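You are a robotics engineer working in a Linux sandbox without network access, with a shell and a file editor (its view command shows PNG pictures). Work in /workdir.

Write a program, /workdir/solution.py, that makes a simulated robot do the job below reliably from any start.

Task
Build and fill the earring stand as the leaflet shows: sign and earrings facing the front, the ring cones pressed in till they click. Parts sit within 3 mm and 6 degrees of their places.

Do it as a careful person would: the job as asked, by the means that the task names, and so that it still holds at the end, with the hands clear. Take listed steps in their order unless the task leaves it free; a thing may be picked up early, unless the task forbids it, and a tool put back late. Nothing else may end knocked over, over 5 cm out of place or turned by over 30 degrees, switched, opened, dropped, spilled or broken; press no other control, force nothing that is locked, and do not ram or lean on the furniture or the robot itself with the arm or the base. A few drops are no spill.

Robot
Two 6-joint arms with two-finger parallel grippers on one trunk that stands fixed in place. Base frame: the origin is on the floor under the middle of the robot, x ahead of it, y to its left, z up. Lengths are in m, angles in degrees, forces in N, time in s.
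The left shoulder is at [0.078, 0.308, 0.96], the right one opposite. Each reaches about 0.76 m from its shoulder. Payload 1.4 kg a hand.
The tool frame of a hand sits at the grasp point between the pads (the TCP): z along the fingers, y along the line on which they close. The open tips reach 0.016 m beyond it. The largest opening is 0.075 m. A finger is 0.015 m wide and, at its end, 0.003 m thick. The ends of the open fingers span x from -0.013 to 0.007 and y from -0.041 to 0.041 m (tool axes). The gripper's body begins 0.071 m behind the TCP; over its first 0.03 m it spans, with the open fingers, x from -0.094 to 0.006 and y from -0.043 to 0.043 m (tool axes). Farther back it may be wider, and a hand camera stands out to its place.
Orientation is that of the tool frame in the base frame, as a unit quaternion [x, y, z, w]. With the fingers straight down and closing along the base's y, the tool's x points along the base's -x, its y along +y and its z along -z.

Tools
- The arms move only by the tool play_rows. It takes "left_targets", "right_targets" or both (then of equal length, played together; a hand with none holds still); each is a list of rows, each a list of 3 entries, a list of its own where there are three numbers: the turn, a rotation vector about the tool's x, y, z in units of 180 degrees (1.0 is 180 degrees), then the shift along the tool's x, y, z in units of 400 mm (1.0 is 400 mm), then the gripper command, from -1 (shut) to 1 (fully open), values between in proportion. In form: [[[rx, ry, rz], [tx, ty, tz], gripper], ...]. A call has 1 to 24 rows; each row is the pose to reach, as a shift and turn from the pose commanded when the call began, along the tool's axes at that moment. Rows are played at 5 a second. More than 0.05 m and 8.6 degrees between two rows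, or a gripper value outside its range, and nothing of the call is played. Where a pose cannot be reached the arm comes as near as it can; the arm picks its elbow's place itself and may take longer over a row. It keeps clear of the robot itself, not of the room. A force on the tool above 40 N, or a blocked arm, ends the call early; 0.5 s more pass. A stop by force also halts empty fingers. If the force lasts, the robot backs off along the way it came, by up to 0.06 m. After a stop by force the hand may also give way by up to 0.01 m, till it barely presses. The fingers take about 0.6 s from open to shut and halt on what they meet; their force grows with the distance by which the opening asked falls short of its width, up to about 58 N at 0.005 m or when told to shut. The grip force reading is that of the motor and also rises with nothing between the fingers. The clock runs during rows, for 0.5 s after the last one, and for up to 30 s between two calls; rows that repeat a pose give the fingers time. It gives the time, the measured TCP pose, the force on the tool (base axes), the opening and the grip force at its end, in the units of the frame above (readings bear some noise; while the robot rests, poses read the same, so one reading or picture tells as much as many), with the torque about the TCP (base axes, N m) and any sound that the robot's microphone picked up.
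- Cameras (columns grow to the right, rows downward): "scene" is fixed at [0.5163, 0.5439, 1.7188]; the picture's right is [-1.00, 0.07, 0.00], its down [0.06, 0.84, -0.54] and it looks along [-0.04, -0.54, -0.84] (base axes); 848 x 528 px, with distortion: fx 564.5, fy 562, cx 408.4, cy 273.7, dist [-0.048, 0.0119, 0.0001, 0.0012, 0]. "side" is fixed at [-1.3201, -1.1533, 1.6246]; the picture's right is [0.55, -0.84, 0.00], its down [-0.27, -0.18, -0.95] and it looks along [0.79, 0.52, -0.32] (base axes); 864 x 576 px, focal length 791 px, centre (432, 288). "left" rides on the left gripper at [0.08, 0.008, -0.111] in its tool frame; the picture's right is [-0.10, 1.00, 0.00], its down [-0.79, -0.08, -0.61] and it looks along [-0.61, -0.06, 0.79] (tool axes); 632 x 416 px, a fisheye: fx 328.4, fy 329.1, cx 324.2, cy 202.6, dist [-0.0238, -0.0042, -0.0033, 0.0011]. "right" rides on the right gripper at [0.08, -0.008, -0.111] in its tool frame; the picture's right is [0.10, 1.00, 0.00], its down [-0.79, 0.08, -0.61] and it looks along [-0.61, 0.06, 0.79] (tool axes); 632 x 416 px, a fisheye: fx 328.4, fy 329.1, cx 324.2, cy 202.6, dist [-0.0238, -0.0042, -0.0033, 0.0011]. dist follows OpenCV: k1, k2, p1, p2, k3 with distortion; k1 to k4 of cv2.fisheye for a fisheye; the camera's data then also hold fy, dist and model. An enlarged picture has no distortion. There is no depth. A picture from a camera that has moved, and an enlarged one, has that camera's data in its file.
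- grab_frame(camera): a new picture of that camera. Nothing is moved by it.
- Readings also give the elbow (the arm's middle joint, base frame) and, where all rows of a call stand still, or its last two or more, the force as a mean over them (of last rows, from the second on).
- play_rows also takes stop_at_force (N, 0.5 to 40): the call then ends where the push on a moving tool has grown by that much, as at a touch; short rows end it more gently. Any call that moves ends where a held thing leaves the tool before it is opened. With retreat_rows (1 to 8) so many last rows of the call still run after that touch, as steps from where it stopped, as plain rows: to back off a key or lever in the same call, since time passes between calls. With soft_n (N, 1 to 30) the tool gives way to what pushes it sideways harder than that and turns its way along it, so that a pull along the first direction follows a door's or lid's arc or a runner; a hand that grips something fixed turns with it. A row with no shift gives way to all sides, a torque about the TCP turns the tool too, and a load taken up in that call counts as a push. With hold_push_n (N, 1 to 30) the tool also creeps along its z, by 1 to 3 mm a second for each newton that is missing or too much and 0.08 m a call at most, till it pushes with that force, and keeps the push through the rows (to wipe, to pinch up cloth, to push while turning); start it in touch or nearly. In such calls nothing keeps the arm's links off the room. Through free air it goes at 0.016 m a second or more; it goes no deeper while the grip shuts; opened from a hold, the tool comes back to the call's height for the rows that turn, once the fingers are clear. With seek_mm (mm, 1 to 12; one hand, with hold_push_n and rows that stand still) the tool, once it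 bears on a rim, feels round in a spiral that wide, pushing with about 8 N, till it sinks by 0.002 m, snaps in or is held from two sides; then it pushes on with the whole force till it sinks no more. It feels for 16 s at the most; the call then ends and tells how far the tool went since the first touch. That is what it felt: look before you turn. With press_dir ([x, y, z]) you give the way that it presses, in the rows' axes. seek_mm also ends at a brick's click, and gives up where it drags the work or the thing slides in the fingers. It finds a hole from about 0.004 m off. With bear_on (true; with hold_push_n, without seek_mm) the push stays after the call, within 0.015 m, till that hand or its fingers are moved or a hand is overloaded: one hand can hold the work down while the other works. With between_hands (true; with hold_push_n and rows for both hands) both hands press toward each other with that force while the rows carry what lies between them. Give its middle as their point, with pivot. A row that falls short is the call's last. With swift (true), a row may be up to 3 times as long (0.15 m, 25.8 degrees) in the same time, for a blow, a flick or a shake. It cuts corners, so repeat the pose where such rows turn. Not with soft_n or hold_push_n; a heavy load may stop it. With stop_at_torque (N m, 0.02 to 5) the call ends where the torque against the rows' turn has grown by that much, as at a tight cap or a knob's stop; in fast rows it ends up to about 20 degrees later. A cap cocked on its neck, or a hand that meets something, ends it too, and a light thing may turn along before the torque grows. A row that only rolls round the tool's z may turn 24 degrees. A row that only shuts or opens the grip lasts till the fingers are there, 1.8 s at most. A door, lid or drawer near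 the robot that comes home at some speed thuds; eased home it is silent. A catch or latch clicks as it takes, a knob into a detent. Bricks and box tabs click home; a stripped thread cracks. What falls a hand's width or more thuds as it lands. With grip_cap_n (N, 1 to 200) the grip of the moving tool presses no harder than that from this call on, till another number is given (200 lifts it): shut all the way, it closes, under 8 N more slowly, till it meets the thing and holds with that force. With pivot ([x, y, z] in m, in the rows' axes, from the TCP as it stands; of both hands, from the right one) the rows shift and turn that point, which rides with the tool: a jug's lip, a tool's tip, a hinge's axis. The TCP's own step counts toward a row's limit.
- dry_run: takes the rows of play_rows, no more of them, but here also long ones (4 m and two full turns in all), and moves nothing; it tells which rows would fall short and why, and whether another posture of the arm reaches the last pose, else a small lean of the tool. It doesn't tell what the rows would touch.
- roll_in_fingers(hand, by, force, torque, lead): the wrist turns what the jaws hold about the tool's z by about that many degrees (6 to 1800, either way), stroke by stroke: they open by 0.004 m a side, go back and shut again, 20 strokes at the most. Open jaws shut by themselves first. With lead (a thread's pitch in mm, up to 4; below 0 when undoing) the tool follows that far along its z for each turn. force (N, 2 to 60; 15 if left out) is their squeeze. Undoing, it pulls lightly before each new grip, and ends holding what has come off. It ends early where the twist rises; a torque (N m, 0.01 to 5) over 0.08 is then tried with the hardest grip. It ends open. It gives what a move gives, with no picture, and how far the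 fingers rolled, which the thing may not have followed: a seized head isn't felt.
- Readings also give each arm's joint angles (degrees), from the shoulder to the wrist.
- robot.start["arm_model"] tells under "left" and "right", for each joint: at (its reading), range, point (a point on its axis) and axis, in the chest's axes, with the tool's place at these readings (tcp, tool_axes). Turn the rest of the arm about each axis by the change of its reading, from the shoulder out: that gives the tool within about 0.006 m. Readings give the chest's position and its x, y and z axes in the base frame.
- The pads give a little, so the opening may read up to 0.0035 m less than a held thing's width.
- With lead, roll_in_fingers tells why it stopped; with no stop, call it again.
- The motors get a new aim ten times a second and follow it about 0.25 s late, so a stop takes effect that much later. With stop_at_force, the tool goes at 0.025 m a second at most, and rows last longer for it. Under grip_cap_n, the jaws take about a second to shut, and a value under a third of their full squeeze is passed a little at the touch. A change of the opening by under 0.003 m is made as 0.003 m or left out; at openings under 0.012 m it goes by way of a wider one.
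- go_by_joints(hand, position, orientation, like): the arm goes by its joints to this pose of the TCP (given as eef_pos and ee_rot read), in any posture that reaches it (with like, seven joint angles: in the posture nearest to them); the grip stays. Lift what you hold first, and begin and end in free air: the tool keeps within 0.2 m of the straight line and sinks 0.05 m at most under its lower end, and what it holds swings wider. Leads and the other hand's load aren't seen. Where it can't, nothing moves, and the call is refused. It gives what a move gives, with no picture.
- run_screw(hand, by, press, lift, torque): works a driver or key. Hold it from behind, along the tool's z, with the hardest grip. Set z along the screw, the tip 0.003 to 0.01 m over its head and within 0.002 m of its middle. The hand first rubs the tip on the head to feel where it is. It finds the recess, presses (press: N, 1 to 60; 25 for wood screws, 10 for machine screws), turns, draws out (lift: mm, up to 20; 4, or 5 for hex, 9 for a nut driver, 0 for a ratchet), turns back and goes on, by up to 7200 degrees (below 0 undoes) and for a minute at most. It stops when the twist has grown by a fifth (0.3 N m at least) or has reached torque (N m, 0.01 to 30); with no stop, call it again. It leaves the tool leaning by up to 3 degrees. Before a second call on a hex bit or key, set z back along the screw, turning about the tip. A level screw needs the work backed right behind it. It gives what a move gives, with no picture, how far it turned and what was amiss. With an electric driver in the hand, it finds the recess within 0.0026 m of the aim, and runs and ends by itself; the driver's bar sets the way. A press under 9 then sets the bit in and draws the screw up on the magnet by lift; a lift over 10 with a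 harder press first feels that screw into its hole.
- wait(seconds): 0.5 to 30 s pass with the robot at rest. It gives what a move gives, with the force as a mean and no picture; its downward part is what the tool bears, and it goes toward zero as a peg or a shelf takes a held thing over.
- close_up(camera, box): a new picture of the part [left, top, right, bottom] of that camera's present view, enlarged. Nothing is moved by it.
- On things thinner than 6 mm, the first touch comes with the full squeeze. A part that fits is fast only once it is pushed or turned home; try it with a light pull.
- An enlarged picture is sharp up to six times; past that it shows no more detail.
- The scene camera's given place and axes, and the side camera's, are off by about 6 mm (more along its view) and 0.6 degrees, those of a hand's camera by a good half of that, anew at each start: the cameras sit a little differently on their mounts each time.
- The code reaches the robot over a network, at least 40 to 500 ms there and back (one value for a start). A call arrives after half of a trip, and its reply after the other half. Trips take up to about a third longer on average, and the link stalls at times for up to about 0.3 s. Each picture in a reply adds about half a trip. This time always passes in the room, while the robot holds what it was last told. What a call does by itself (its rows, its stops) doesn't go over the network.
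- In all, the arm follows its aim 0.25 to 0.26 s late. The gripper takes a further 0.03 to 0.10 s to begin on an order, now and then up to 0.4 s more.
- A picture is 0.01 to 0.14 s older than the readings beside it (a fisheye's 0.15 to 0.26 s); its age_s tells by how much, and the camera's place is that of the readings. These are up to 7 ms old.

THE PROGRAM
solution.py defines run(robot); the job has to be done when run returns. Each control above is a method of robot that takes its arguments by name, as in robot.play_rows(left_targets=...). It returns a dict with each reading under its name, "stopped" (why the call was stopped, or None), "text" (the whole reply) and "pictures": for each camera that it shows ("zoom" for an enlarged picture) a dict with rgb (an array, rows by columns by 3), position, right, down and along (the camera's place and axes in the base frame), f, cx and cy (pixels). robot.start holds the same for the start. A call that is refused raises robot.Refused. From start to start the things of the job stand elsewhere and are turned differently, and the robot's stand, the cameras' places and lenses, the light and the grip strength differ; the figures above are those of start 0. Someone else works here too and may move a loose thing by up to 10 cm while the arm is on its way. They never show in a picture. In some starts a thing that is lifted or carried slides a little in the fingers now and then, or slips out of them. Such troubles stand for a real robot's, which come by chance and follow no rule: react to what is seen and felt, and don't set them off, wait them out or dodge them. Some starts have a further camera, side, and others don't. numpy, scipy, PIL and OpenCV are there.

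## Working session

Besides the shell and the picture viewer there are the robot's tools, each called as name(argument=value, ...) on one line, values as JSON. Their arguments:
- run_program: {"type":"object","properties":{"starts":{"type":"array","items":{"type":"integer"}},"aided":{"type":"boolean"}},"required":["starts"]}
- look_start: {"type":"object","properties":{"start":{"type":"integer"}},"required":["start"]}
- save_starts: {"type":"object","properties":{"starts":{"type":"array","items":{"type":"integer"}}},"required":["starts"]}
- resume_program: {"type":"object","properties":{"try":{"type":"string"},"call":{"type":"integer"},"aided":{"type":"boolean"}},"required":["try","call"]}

Start 0 reads:
t: 0.0
left_eef_pos: [0.2877, 0.4235, 0.9715]
left_ee_rot: [-0.001, 1.0, 0.006, 0.0]
left_contact_force: [-0.9, -0.5, -0.9]
left_wrist_torque: [0.0, -0.01, 0.0]
left_grip_width: 0.0749
left_gripper_force: 0.1
left_joint angles: [-24.0, 5.5, 0.0, 100.8, 73.4, 90.7, -23.9]
left_elbow: [0.101, 0.3179, 1.223]
right_eef_pos: [0.2281, -0.4965, 1.0273]
right_ee_rot: [0.001, 1.0, -0.009, 0.001]
right_contact_force: [-0.3, 0.3, -0.3]
right_wrist_torque: [-0.02, 0.0, -0.04]
right_grip_width: 0.0749
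right_gripper_force: 0.2
right_joint angles: [-42.5, 3.8, 0.0, 89.9, 85.5, 90.7, -42.4]
right_elbow: [0.0881, -0.3249, 1.2229]
chest position: [0.0001, -0.0001, 0.96]
chest axes: [[1.0, 0.0, 0.0], [0.0, 1.0, 0.0], [0.0, 0.0, 1.0]]
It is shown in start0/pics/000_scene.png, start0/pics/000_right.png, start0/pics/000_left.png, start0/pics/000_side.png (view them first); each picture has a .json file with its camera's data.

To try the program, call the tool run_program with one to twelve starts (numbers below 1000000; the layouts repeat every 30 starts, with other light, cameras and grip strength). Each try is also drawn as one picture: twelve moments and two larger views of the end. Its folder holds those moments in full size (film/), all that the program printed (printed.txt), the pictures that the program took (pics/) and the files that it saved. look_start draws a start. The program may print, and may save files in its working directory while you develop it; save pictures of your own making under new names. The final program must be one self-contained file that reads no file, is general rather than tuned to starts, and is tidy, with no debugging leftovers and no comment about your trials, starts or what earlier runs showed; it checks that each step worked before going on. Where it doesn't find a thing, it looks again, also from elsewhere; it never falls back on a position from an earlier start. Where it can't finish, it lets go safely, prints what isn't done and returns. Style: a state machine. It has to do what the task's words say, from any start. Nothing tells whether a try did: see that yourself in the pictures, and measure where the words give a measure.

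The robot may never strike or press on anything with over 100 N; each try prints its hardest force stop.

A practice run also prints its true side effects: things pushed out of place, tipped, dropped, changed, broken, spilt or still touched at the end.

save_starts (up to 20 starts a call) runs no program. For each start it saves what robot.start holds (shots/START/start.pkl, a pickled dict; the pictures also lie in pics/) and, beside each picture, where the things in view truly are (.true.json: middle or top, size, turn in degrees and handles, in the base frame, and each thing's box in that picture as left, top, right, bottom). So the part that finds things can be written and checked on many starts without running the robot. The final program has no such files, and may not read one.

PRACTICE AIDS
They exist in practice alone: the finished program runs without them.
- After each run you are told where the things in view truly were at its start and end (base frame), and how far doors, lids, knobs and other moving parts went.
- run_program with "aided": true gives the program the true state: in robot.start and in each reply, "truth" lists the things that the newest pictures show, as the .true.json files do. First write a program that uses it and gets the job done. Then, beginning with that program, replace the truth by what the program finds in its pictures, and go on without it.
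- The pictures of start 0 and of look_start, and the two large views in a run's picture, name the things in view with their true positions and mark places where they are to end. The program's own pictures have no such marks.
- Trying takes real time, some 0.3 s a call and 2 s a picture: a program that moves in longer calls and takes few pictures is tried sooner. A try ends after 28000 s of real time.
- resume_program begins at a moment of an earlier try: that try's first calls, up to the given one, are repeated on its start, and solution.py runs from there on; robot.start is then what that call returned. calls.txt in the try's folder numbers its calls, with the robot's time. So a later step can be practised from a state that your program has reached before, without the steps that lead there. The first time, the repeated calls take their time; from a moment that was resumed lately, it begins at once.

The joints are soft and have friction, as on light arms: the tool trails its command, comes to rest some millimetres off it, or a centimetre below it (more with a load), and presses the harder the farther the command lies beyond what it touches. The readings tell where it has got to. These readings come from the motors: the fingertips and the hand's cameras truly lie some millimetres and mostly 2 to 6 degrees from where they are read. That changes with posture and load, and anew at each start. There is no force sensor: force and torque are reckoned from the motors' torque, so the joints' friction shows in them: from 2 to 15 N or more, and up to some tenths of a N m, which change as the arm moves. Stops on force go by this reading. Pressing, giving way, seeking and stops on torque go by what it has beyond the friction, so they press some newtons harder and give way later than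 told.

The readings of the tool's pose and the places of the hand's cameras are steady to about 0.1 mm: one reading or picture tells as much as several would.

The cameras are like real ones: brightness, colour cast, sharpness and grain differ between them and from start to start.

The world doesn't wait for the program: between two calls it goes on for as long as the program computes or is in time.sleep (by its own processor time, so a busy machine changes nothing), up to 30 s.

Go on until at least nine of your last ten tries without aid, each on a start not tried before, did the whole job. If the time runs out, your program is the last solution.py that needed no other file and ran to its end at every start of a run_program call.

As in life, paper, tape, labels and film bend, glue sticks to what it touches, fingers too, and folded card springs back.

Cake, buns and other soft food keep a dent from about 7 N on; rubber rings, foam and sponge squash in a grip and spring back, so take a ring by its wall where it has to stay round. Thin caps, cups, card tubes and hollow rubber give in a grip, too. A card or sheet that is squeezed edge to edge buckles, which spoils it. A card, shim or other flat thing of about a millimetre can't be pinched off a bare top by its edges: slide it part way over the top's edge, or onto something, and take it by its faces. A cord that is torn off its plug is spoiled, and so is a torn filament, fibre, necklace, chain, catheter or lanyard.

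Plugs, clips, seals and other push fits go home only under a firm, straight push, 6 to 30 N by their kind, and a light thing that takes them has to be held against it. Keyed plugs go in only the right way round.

```bash
cd /workdir; ls -laR . | head -60; cat start0/pics/*.json; nproc; python3 -V
```

```text
.:
total 16
drwxr-xr-x  4 agent agent 4096 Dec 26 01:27 .
drwxr-xr-x 22 root  root  4096 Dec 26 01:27 ..
drwxr-xr-x  2 agent agent 4096 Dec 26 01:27 pics
drwxr-xr-x  3 agent agent 4096 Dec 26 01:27 start0

./pics:
total 8
drwxr-xr-x 2 agent agent 4096 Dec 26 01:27 .
drwxr-xr-x 4 agent agent 4096 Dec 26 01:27 ..

./start0:
total 12
drwxr-xr-x 3 agent agent 4096 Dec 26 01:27 .
drwxr-xr-x 4 agent agent 4096 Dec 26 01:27 ..
drwxr-xr-x 2 agent agent 4096 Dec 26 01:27 pics

./start0/pics:
total 2036
drwxr-xr-x 2 agent agent   4096 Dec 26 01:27 .
drwxr-xr-x 3 agent agent   4096 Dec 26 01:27 ..
-rw-r--r-- 1 agent agent    276 Jan  1  1970 000_left.json
-rw-r--r-- 1 agent agent 343453 Jan  1  1970 000_left.png
-rw-r--r-- 1 agent agent    276 Jan  1  1970 000_right.json
-rw-r--r-- 1 agent agent 320314 Jan  1  1970 000_right.png
-rw-r--r-- 1 agent agent    275 Jan  1  1970 000_scene.json
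-rw-r--r-- 1 agent agent 615670 Jan  1  1970 000_scene.png
-rw-r--r-- 1 agent agent    199 Jan  1  1970 000_side.json
-rw-r--r-- 1 agent agent 772942 Jan  1  1970 000_side.png
{"position": [0.2078, 0.4296, 1.083], "right": [0.0961, 0.9953, 0.0137], "down": [0.7872, -0.0844, 0.6108], "along": [0.6091, -0.0479, -0.7917], "f": 328.4, "cx": 324.2, "cy": 202.6, "fy": 329.1, "dist": [-0.0238, -0.0042, -0.0033, 0.0011], "model": "fisheye", "age_s": 0.228}{"position": [0.1472, -0.5017, 1.1376], "right": [-0.0942, 0.9954, -0.0167], "down": [0.7857, 0.0846, 0.6129], "along": [0.6114, 0.0446, -0.79], "f": 328.4, "cx": 324.2, "cy": 202.6, "fy": 329.1, "dist": [-0.0238, -0.0042, -0.0033, 0.0011], "model": "fisheye", "age_s": 0.234}{"position": [0.5163, 0.5439, 1.7188], "right": [-0.9973, 0.0731, 0.0], "down": [0.0616, 0.8413, -0.5371], "along": [-0.0392, -0.5356, -0.8435], "f": 564.5, "cx": 408.4, "cy": 273.7, "fy": 562.0, "dist": [-0.048, 0.0119, 0.0001, 0.0012, 0], "model": "radial", "age_s": 0.097}{"position": [-1.3201, -1.1533, 1.6246], "right": [0.5453, -0.8383, 0.0], "down": [-0.2722, -0.1771, -0.9458], "along": [0.7928, 0.5157, -0.3247], "f": 791.3, "cx": 432.0, "cy": 288.0, "age_s": 0.09}2
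Python 3.13.15
```

View /workdir/start0/pics/000_scene.png

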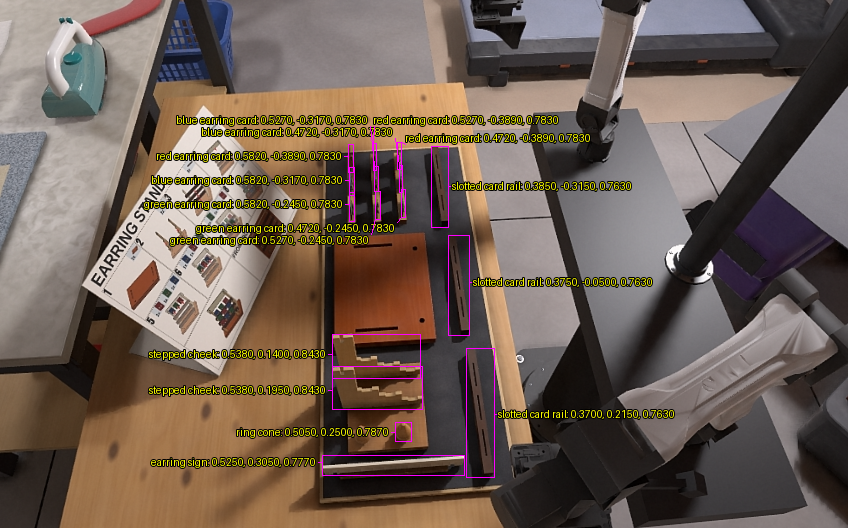

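View /workdir/start0/pics/000_right.png

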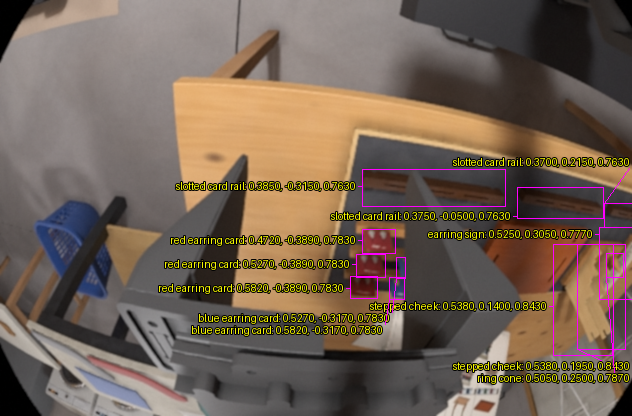

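View /workdir/start0/pics/000_left.png

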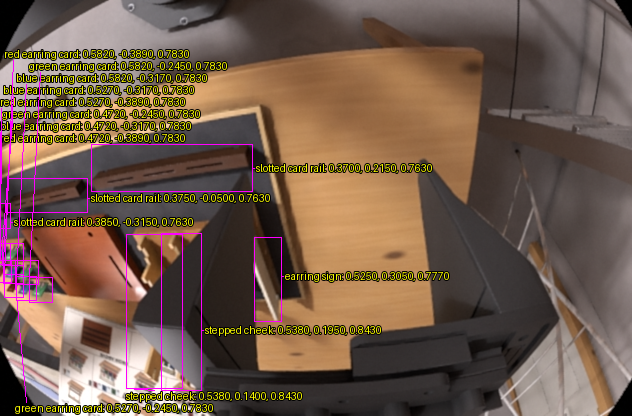

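View /workdir/start0/pics/000_side.png

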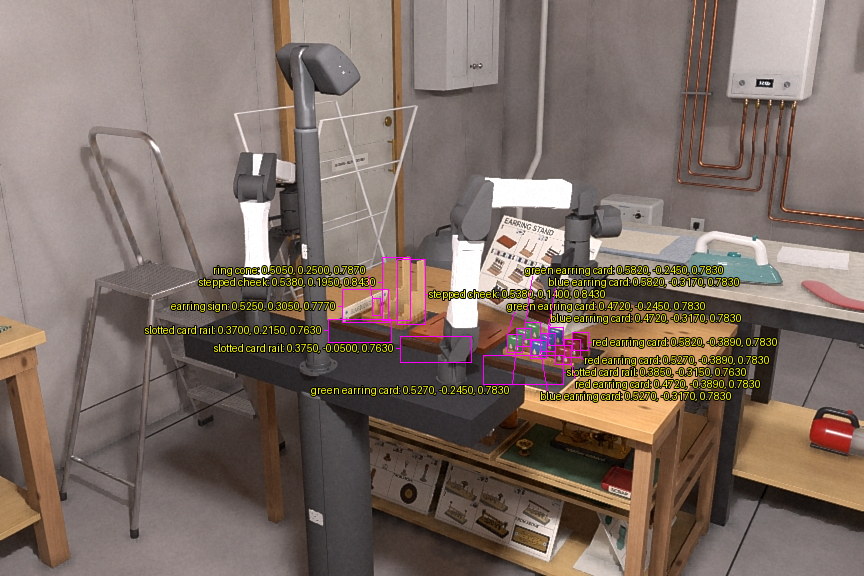

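save_starts(starts=[0,1,2,3,4,5,6,7,8,9,10,11,12,13,14,15,16,17,18,19])

```text
shots/0: start.pkl, pics/000_scene.true.json, pics/000_right.true.json, pics/000_left.true.json, pics/000_side.true.json
shots/1: start.pkl, pics/000_scene.true.json, pics/000_right.true.json, pics/000_left.true.json, pics/000_side.true.json
shots/2: start.pkl, pics/000_scene.true.json, pics/000_right.true.json, pics/000_left.true.json, pics/000_side.true.json
shots/3: start.pkl, pics/000_scene.true.json, pics/000_right.true.json, pics/000_left.true.json, pics/000_side.true.json
shots/4: start.pkl, pics/000_scene.true.json, pics/000_right.true.json, pics/000_left.true.json, pics/000_side.true.json
shots/5: start.pkl, pics/000_scene.true.json, pics/000_right.true.json, pics/000_left.true.json, pics/000_side.true.json
shots/6: start.pkl, pics/000_scene.true.json, pics/000_right.true.json, pics/000_left.true.json, pics/000_side.true.json
shots/7: start.pkl, pics/000_scene.true.json, pics/000_right.true.json, pics/000_left.true.json, pics/000_side.true.json
shots/8: start.pkl, pics/000_scene.true.json, pics/000_right.true.json, pics/000_left.true.json, pics/000_side.true.json
shots/9: start.pkl, pics/000_scene.true.json, pics/000_right.true.json, pics/000_left.true.json, pics/000_side.true.json
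shots/10: start.pkl, pics/000_scene.true.json, pics/000_right.true.json, pics/000_left.true.json, pics/000_side.true.json
shots/11: start.pkl, pics/000_scene.true.json, pics/000_right.true.json, pics/000_left.true.json, pics/000_side.true.json
shots/12: start.pkl, pics/000_scene.true.json, pics/000_right.true.json, pics/000_left.true.json, pics/000_side.true.json
shots/13: start.pkl, pics/000_scene.true.json, pics/000_right.true.json, pics/000_left.true.json, pics/000_side.true.json
shots/14: start.pkl, pics/000_scene.true.json, pics/000_right.true.json, pics/000_left.true.json, pics/000_side.true.json
shots/15: start.pkl, pics/000_scene.true.json, pics/000_right.true.json, pics/000_left.true.json, pics/000_side.true.json
shots/16: start.pkl, pics/000_scene.true.json, pics/000_right.true.json, pics/000_left.true.json, pics/000_side.true.json
shots/17: start.pkl, pics/000_scene.true.json, pics/000_right.true.json, pics/000_left.true.json, pics/000_side.true.json
shots/18: start.pkl, pics/000_scene.true.json, pics/000_right.true.json, pics/000_left.true.json, pics/000_side.true.json
shots/19: start.pkl, pics/000_scene.true.json, pics/000_right.true.json, pics/000_left.true.json, pics/000_side.true.json
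```

look_start(start=1)

```text
t: 0.0
left_eef_pos: [0.318, 0.1006, 0.9739]
left_ee_rot: [0.001, 1.0, -0.004, 0.0]
left_contact_force: [-0.2, -0.1, -0.2]
left_wrist_torque: [0.0, -0.01, 0.01]
left_grip_width: 0.075
left_gripper_force: 0.0
left_joint angles: [33.3, 19.7, 0.0, 82.8, 77.3, 89.6, 33.2]
left_elbow: [0.1509, 0.2402, 1.209]
right_eef_pos: [0.2474, -0.4806, 0.9713]
right_ee_rot: [0.001, 1.0, -0.008, 0.0]
right_contact_force: [-0.5, -0.1, -0.1]
right_wrist_torque: [0.01, 0.02, -0.01]
right_grip_width: 0.075
right_gripper_force: 0.0
right_joint angles: [-37.6, 4.1, 0.0, 102.3, 73.0, 90.8, -37.5]
right_elbow: [0.091, -0.3241, 1.2229]
chest position: [-0.0001, 0.0002, 0.9599]
chest axes: [[1.0, 0.0004, 0.0], [-0.0004, 1.0, 0.0], [0.0, 0.0, 1.0]]
pictures: runs/002_start1/pics/000_scene.png, runs/002_start1/pics/000_right.png, runs/002_start1/pics/000_left.png, runs/002_start1/pics/000_side.png
```

```bash
cd /workdir; cat shots/0/pics/000_scene.true.json; echo; ls -R shots/0 runs; python3 -c "
import pickle
d=pickle.load(open('shots/0/start.pkl','rb'))
for k,v in d.items():
    if k=='pictures':
        for c,p in v.items(): print(c,{a:(b if a!='rgb' else b.shape) for a,b in p.items()})
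    else: print(k,':',v)
"
```

```text
{"time_s": 0.0, "things": [{"name": "stepped cheek", "centre": [0.538, 0.14, 0.843], "size": [0.006, 0.14, 0.179], "yaw": -90.0, "tilt": 0, "foot_top_z": [0.754, 0.933], "box": [332, 334, 420, 378]}, {"name": "stepped cheek", "centre": [0.538, 0.195, 0.843], "size": [0.006, 0.14, 0.179], "yaw": -90.0, "tilt": 0, "foot_top_z": [0.754, 0.933], "box": [332, 366, 422, 409]}, {"name": "slotted card rail", "centre": [0.37, 0.215, 0.763], "size": [0.226, 0.016, 0.022], "yaw": -90.0, "tilt": 0, "foot_top_z": [0.752, 0.774], "box": [466, 348, 494, 477]}, {"name": "slotted card rail", "centre": [0.375, -0.05, 0.763], "size": [0.226, 0.016, 0.022], "yaw": -90.0, "tilt": 0, "foot_top_z": [0.752, 0.774], "box": [448, 235, 469, 335]}, {"name": "slotted card rail", "centre": [0.385, -0.315, 0.763], "size": [0.226, 0.016, 0.022], "yaw": -90.0, "tilt": 0, "foot_top_z": [0.752, 0.774], "box": [431, 146, 448, 227]}, {"name": "earring sign", "centre": [0.525, 0.305, 0.777], "size": [0.23, 0.005, 0.042], "yaw": 0.0, "tilt": 0, "foot_top_z": [0.756, 0.798], "box": [322, 455, 464, 475]}, {"name": "red earring card", "centre": [0.472, -0.389, 0.783], "size": [0.044, 0.006, 0.056], "yaw": -90.0, "tilt": 1, "foot_top_z": [0.755, 0.811], "box": [397, 142, 401, 169]}, {"name": "blue earring card", "centre": [0.472, -0.317, 0.783], "size": [0.044, 0.006, 0.056], "yaw": -90.0, "tilt": 1, "foot_top_z": [0.755, 0.811], "box": [399, 165, 402, 192]}, {"name": "green earring card", "centre": [0.472, -0.245, 0.783], "size": [0.044, 0.006, 0.056], "yaw": -90.0, "tilt": 1, "foot_top_z": [0.755, 0.811], "box": [401, 189, 405, 217]}, {"name": "green earring card", "centre": [0.527, -0.245, 0.783], "size": [0.044, 0.006, 0.056], "yaw": -90.0, "tilt": 1, "foot_top_z": [0.755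, 0.811], "box": [375, 191, 380, 219]}, {"name": "red earring card", "centre": [0.527, -0.389, 0.783], "size": [0.044, 0.006, 0.056], "yaw": -90.0, "tilt": 1, "foot_top_z": [0.755, 0.811], "box": [373, 143, 376, 170]}, {"name": "blue earring card", "centre": [0.527, -0.317, 0.783], "size": [0.044, 0.006, 0.056], "yaw": -90.0, "tilt": 1, "foot_top_z": [0.755, 0.811], "box": [374, 166, 378, 191]}, {"name": "blue earring card", "centre": [0.582, -0.317, 0.783], "size": [0.044, 0.006, 0.056], "yaw": -90.0, "tilt": 1, "foot_top_z": [0.755, 0.811], "box": [349, 167, 354, 195]}, {"name": "green earring card", "centre": [0.582, -0.245, 0.783], "size": [0.044, 0.006, 0.056], "yaw": -90.0, "tilt": 1, "foot_top_z": [0.755, 0.811], "box": [349, 192, 354, 221]}, {"name": "red earring card", "centre": [0.582, -0.389, 0.783], "size": [0.044, 0.006, 0.056], "yaw": -90.0, "tilt": 1, "foot_top_z": [0.755, 0.811], "box": [348, 144, 353, 172]}, {"name": "ring cone", "centre": [0.505, 0.25, 0.787], "size": [0.026, 0.026, 0.061], "yaw": -90.0, "tilt": 0, "foot_top_z": [0.757, 0.818], "box": [395, 422, 411, 441]}]}
runs:
002_start1

runs/002_start1:
pics

runs/002_start1/pics:
000_left.json
000_left.png
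000_right.json
000_right.png
000_scene.json
000_scene.png
000_side.json
000_side.png

shots/0:
pics
start.pkl

shots/0/pics:
000_left.json
000_left.png
000_left.true.json
000_right.json
000_right.png
000_right.true.json
000_scene.json
000_scene.png
000_scene.true.json
000_side.json
000_side.png
000_side.true.json
stopped : None
text : t: 0.0
left_eef_pos: [0.2877, 0.4235, 0.9715]
left_ee_rot: [-0.001, 1.0, 0.006, 0.0]
left_contact_force: [-0.9, -0.5, -0.9]
left_wrist_torque: [0.0, -0.01, 0.0]
left_grip_width: 0.0749
left_gripper_force: 0.1
left_joint angles: [-24.0, 5.5, 0.0, 100.8, 73.4, 90.7, -23.9]
left_elbow: [0.101, 0.3179, 1.223]
right_eef_pos: [0.2281, -0.4965, 1.0273]
right_ee_rot: [0.001, 1.0, -0.009, 0.001]
right_contact_force: [-0.3, 0.3, -0.3]
right_wrist_torque: [-0.02, 0.0, -0.04]
right_grip_width: 0.0749
right_gripper_force: 0.2
right_joint angles: [-42.5, 3.8, 0.0, 89.9, 85.5, 90.7, -42.4]
right_elbow: [0.0881, -0.3249, 1.2229]
chest position: [0.0001, -0.0001, 0.96]
chest axes: [[1.0, 0.0, 0.0], [0.0, 1.0, 0.0], [0.0, 0.0, 1.0]]
t : 0.0
left_eef_pos : [0.2877, 0.4235, 0.9715]
left_ee_rot : [-0.001, 1.0, 0.006, 0.0]
left_contact_force : [-0.9, -0.5, -0.9]
left_wrist_torque : [0.0, -0.01, 0.0]
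left_grip_width : 0.0749
left_gripper_force : 0.1
left_joint angles : [-24.0, 5.5, 0.0, 100.8, 73.4, 90.7, -23.9]
left_elbow : [0.101, 0.3179, 1.223]
right_eef_pos : [0.2281, -0.4965, 1.0273]
right_ee_rot : [0.001, 1.0, -0.009, 0.001]
right_contact_force : [-0.3, 0.3, -0.3]
right_wrist_torque : [-0.02, 0.0, -0.04]
right_grip_width : 0.0749
right_gripper_force : 0.2
right_joint angles : [-42.5, 3.8, 0.0, 89.9, 85.5, 90.7, -42.4]
right_elbow : [0.0881, -0.3249, 1.2229]
chest position : [0.0001, -0.0001, 0.96]
chest axes : [[1.0, 0.0, 0.0], [0.0, 1.0, 0.0], [0.0, 0.0, 1.0]]
scene {'position': array([0.5163, 0.5439, 1.7188]), 'right': array([-0.9973,  0.0731,  0.    ]), 'down': array([ 0.0616,  0.8413, -0.5371]), 'along': array([-0.0392, -0.5356, -0.8435]), 'f': 564.5, 'cx': 408.4, 'cy': 273.7, 'fy': 562.0, 'dist': array([-0.048 ,  0.0119,  0.0001,  0.0012,  0.    ]), 'model': 'radial', 'age_s': 0.097, 'rgb': (528, 848, 3)}
right {'position': array([ 0.1472, -0.5017,  1.1376]), 'right': array([-0.0942,  0.9954, -0.0167]), 'down': array([0.7857, 0.0846, 0.6129]), 'along': array([ 0.6114,  0.0446, -0.79  ]), 'f': 328.4, 'cx': 324.2, 'cy': 202.6, 'fy': 329.1, 'dist': array([-0.0238, -0.0042, -0.0033,  0.0011]), 'model': 'fisheye', 'age_s': 0.234, 'rgb': (416, 632, 3)}
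left {'position': array([0.2078, 0.4296, 1.083 ]), 'right': array([0.0961, 0.9953, 0.0137]), 'down': array([ 0.7872, -0.0844,  0.6108]), 'along': array([ 0.6091, -0.0479, -0.7917]), 'f': 328.4, 'cx': 324.2, 'cy': 202.6, 'fy': 329.1, 'dist': array([-0.0238, -0.0042, -0.0033,  0.0011]), 'model': 'fisheye', 'age_s': 0.228, 'rgb': (416, 632, 3)}
side {'position': array([-1.3201, -1.1533,  1.6246]), 'right': array([ 0.5453, -0.8383,  0.    ]), 'down': array([-0.2722, -0.1771, -0.9458]), 'along': array([ 0.7928,  0.5157, -0.3247]), 'f': 791.3, 'cx': 432.0, 'cy': 288.0, 'age_s': 0.09, 'rgb': (576, 864, 3)}
arm_model : {'left': {'at': [-24.05, 5.51, 0.0, 100.79, 73.45, 90.69, -23.9], 'range': [[-148.0, 173.0], [-88.0, 118.0], [0.0, 0.0], [2.0, 175.0], [-88.0, 88.0], [2.0, 178.0], [-118.0, 118.0]], 'point': [[0.06, 0.3, -0.0409], [0.0783, 0.3081, 0.0], [0.0783, 0.3081, 0.0], [0.1014, 0.3185, 0.2628], [0.3315, 0.4211, 0.2516], [0.3679, 0.4374, 0.1778], [0.3318, 0.4217, 0.1423]], 'axis': [[0.0, 0.0, -1.0], [-0.4075, 0.9132, 0.0], [0.0, 0.0, 0.0], [-0.4075, 0.9132, 0.0], [-0.4075, 0.9132, 0.0], [0.9132, 0.4075, 0.0045], [0.0008, -0.0129, 0.9999]], 'slides': [False, False, False, False, False, False, False], 'tcp': [0.2877, 0.4233, 0.0114], 'tool_axes': [[-1.0, -0.0026, 0.0008], [-0.0026, 0.9999, 0.0129], [-0.0008, 0.0129, -0.9999]]}, 'right': {'at': [-42.47, 3.8, 0.0, 89.86, 85.55, 90.66, -42.36], 'range': [[-148.0, 173.0], [-88.0, 118.0], [0.0, 0.0], [2.0, 175.0], [-88.0, 88.0], [2.0, 178.0], [-118.0, 118.0]], 'point': [[0.06, -0.3, -0.0409], [0.0748, -0.3135, 0.0], [0.0748, -0.3135, 0.0], [0.0877, -0.3253, 0.2634], [0.2709, -0.493, 0.3077], [0.3007, -0.5204, 0.2342], [0.2717, -0.4943, 0.1984]], 'axis': [[0.0, 0.0, 1.0], [0.6752, 0.7376, 0.0], [0.0, 0.0, 0.0], [0.6752, 0.7376, 0.0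], [0.6752, 0.7376, 0.0], [-0.7375, 0.6752, -0.0138], [0.0024, -0.0178, -0.9998]], 'slides': [False, False, False, False, False, False, False], 'tcp': [0.228, -0.4966, 0.0673], 'tool_axes': [[-1.0, 0.002, -0.0025], [0.002, 0.9998, -0.0178], [0.0024, -0.0178, -0.9998]]}}
```

View /workdir/runs/002_start1/pics/000_scene.png

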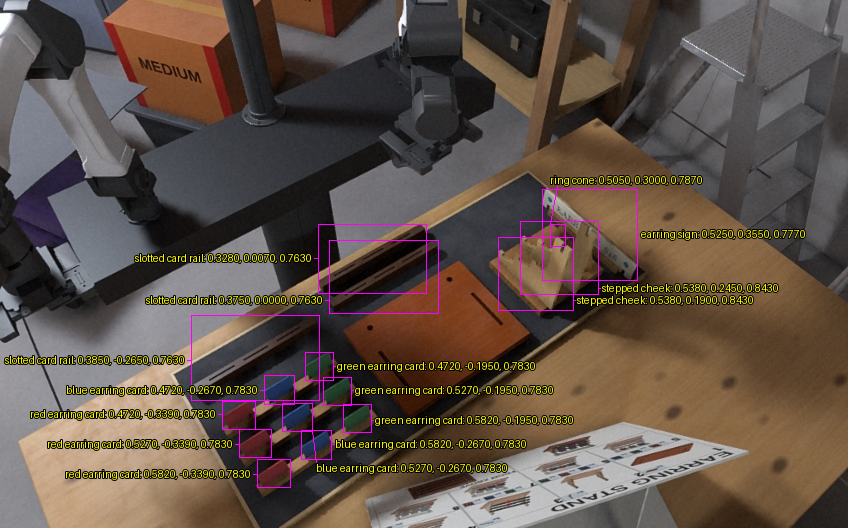

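save_starts(starts=[20,21,22,23,24,25,26,27,28,29])

```text
shots/20: start.pkl, pics/000_scene.true.json, pics/000_right.true.json, pics/000_left.true.json, pics/000_side.true.json
shots/21: start.pkl, pics/000_scene.true.json, pics/000_right.true.json, pics/000_left.true.json, pics/000_side.true.json
shots/22: start.pkl, pics/000_scene.true.json, pics/000_right.true.json, pics/000_left.true.json, pics/000_side.true.json
shots/23: start.pkl, pics/000_scene.true.json, pics/000_right.true.json, pics/000_left.true.json, pics/000_side.true.json
shots/24: start.pkl, pics/000_scene.true.json, pics/000_right.true.json, pics/000_left.true.json, pics/000_side.true.json
shots/25: start.pkl, pics/000_scene.true.json, pics/000_right.true.json, pics/000_left.true.json, pics/000_side.true.json
shots/26: start.pkl, pics/000_scene.true.json, pics/000_right.true.json, pics/000_left.true.json, pics/000_side.true.json
shots/27: start.pkl, pics/000_scene.true.json, pics/000_right.true.json, pics/000_left.true.json, pics/000_side.true.json
shots/28: start.pkl, pics/000_scene.true.json, pics/000_right.true.json, pics/000_left.true.json, pics/000_side.true.json
shots/29: start.pkl, pics/000_scene.true.json, pics/000_right.true.json, pics/000_left.true.json, pics/000_side.true.json
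```

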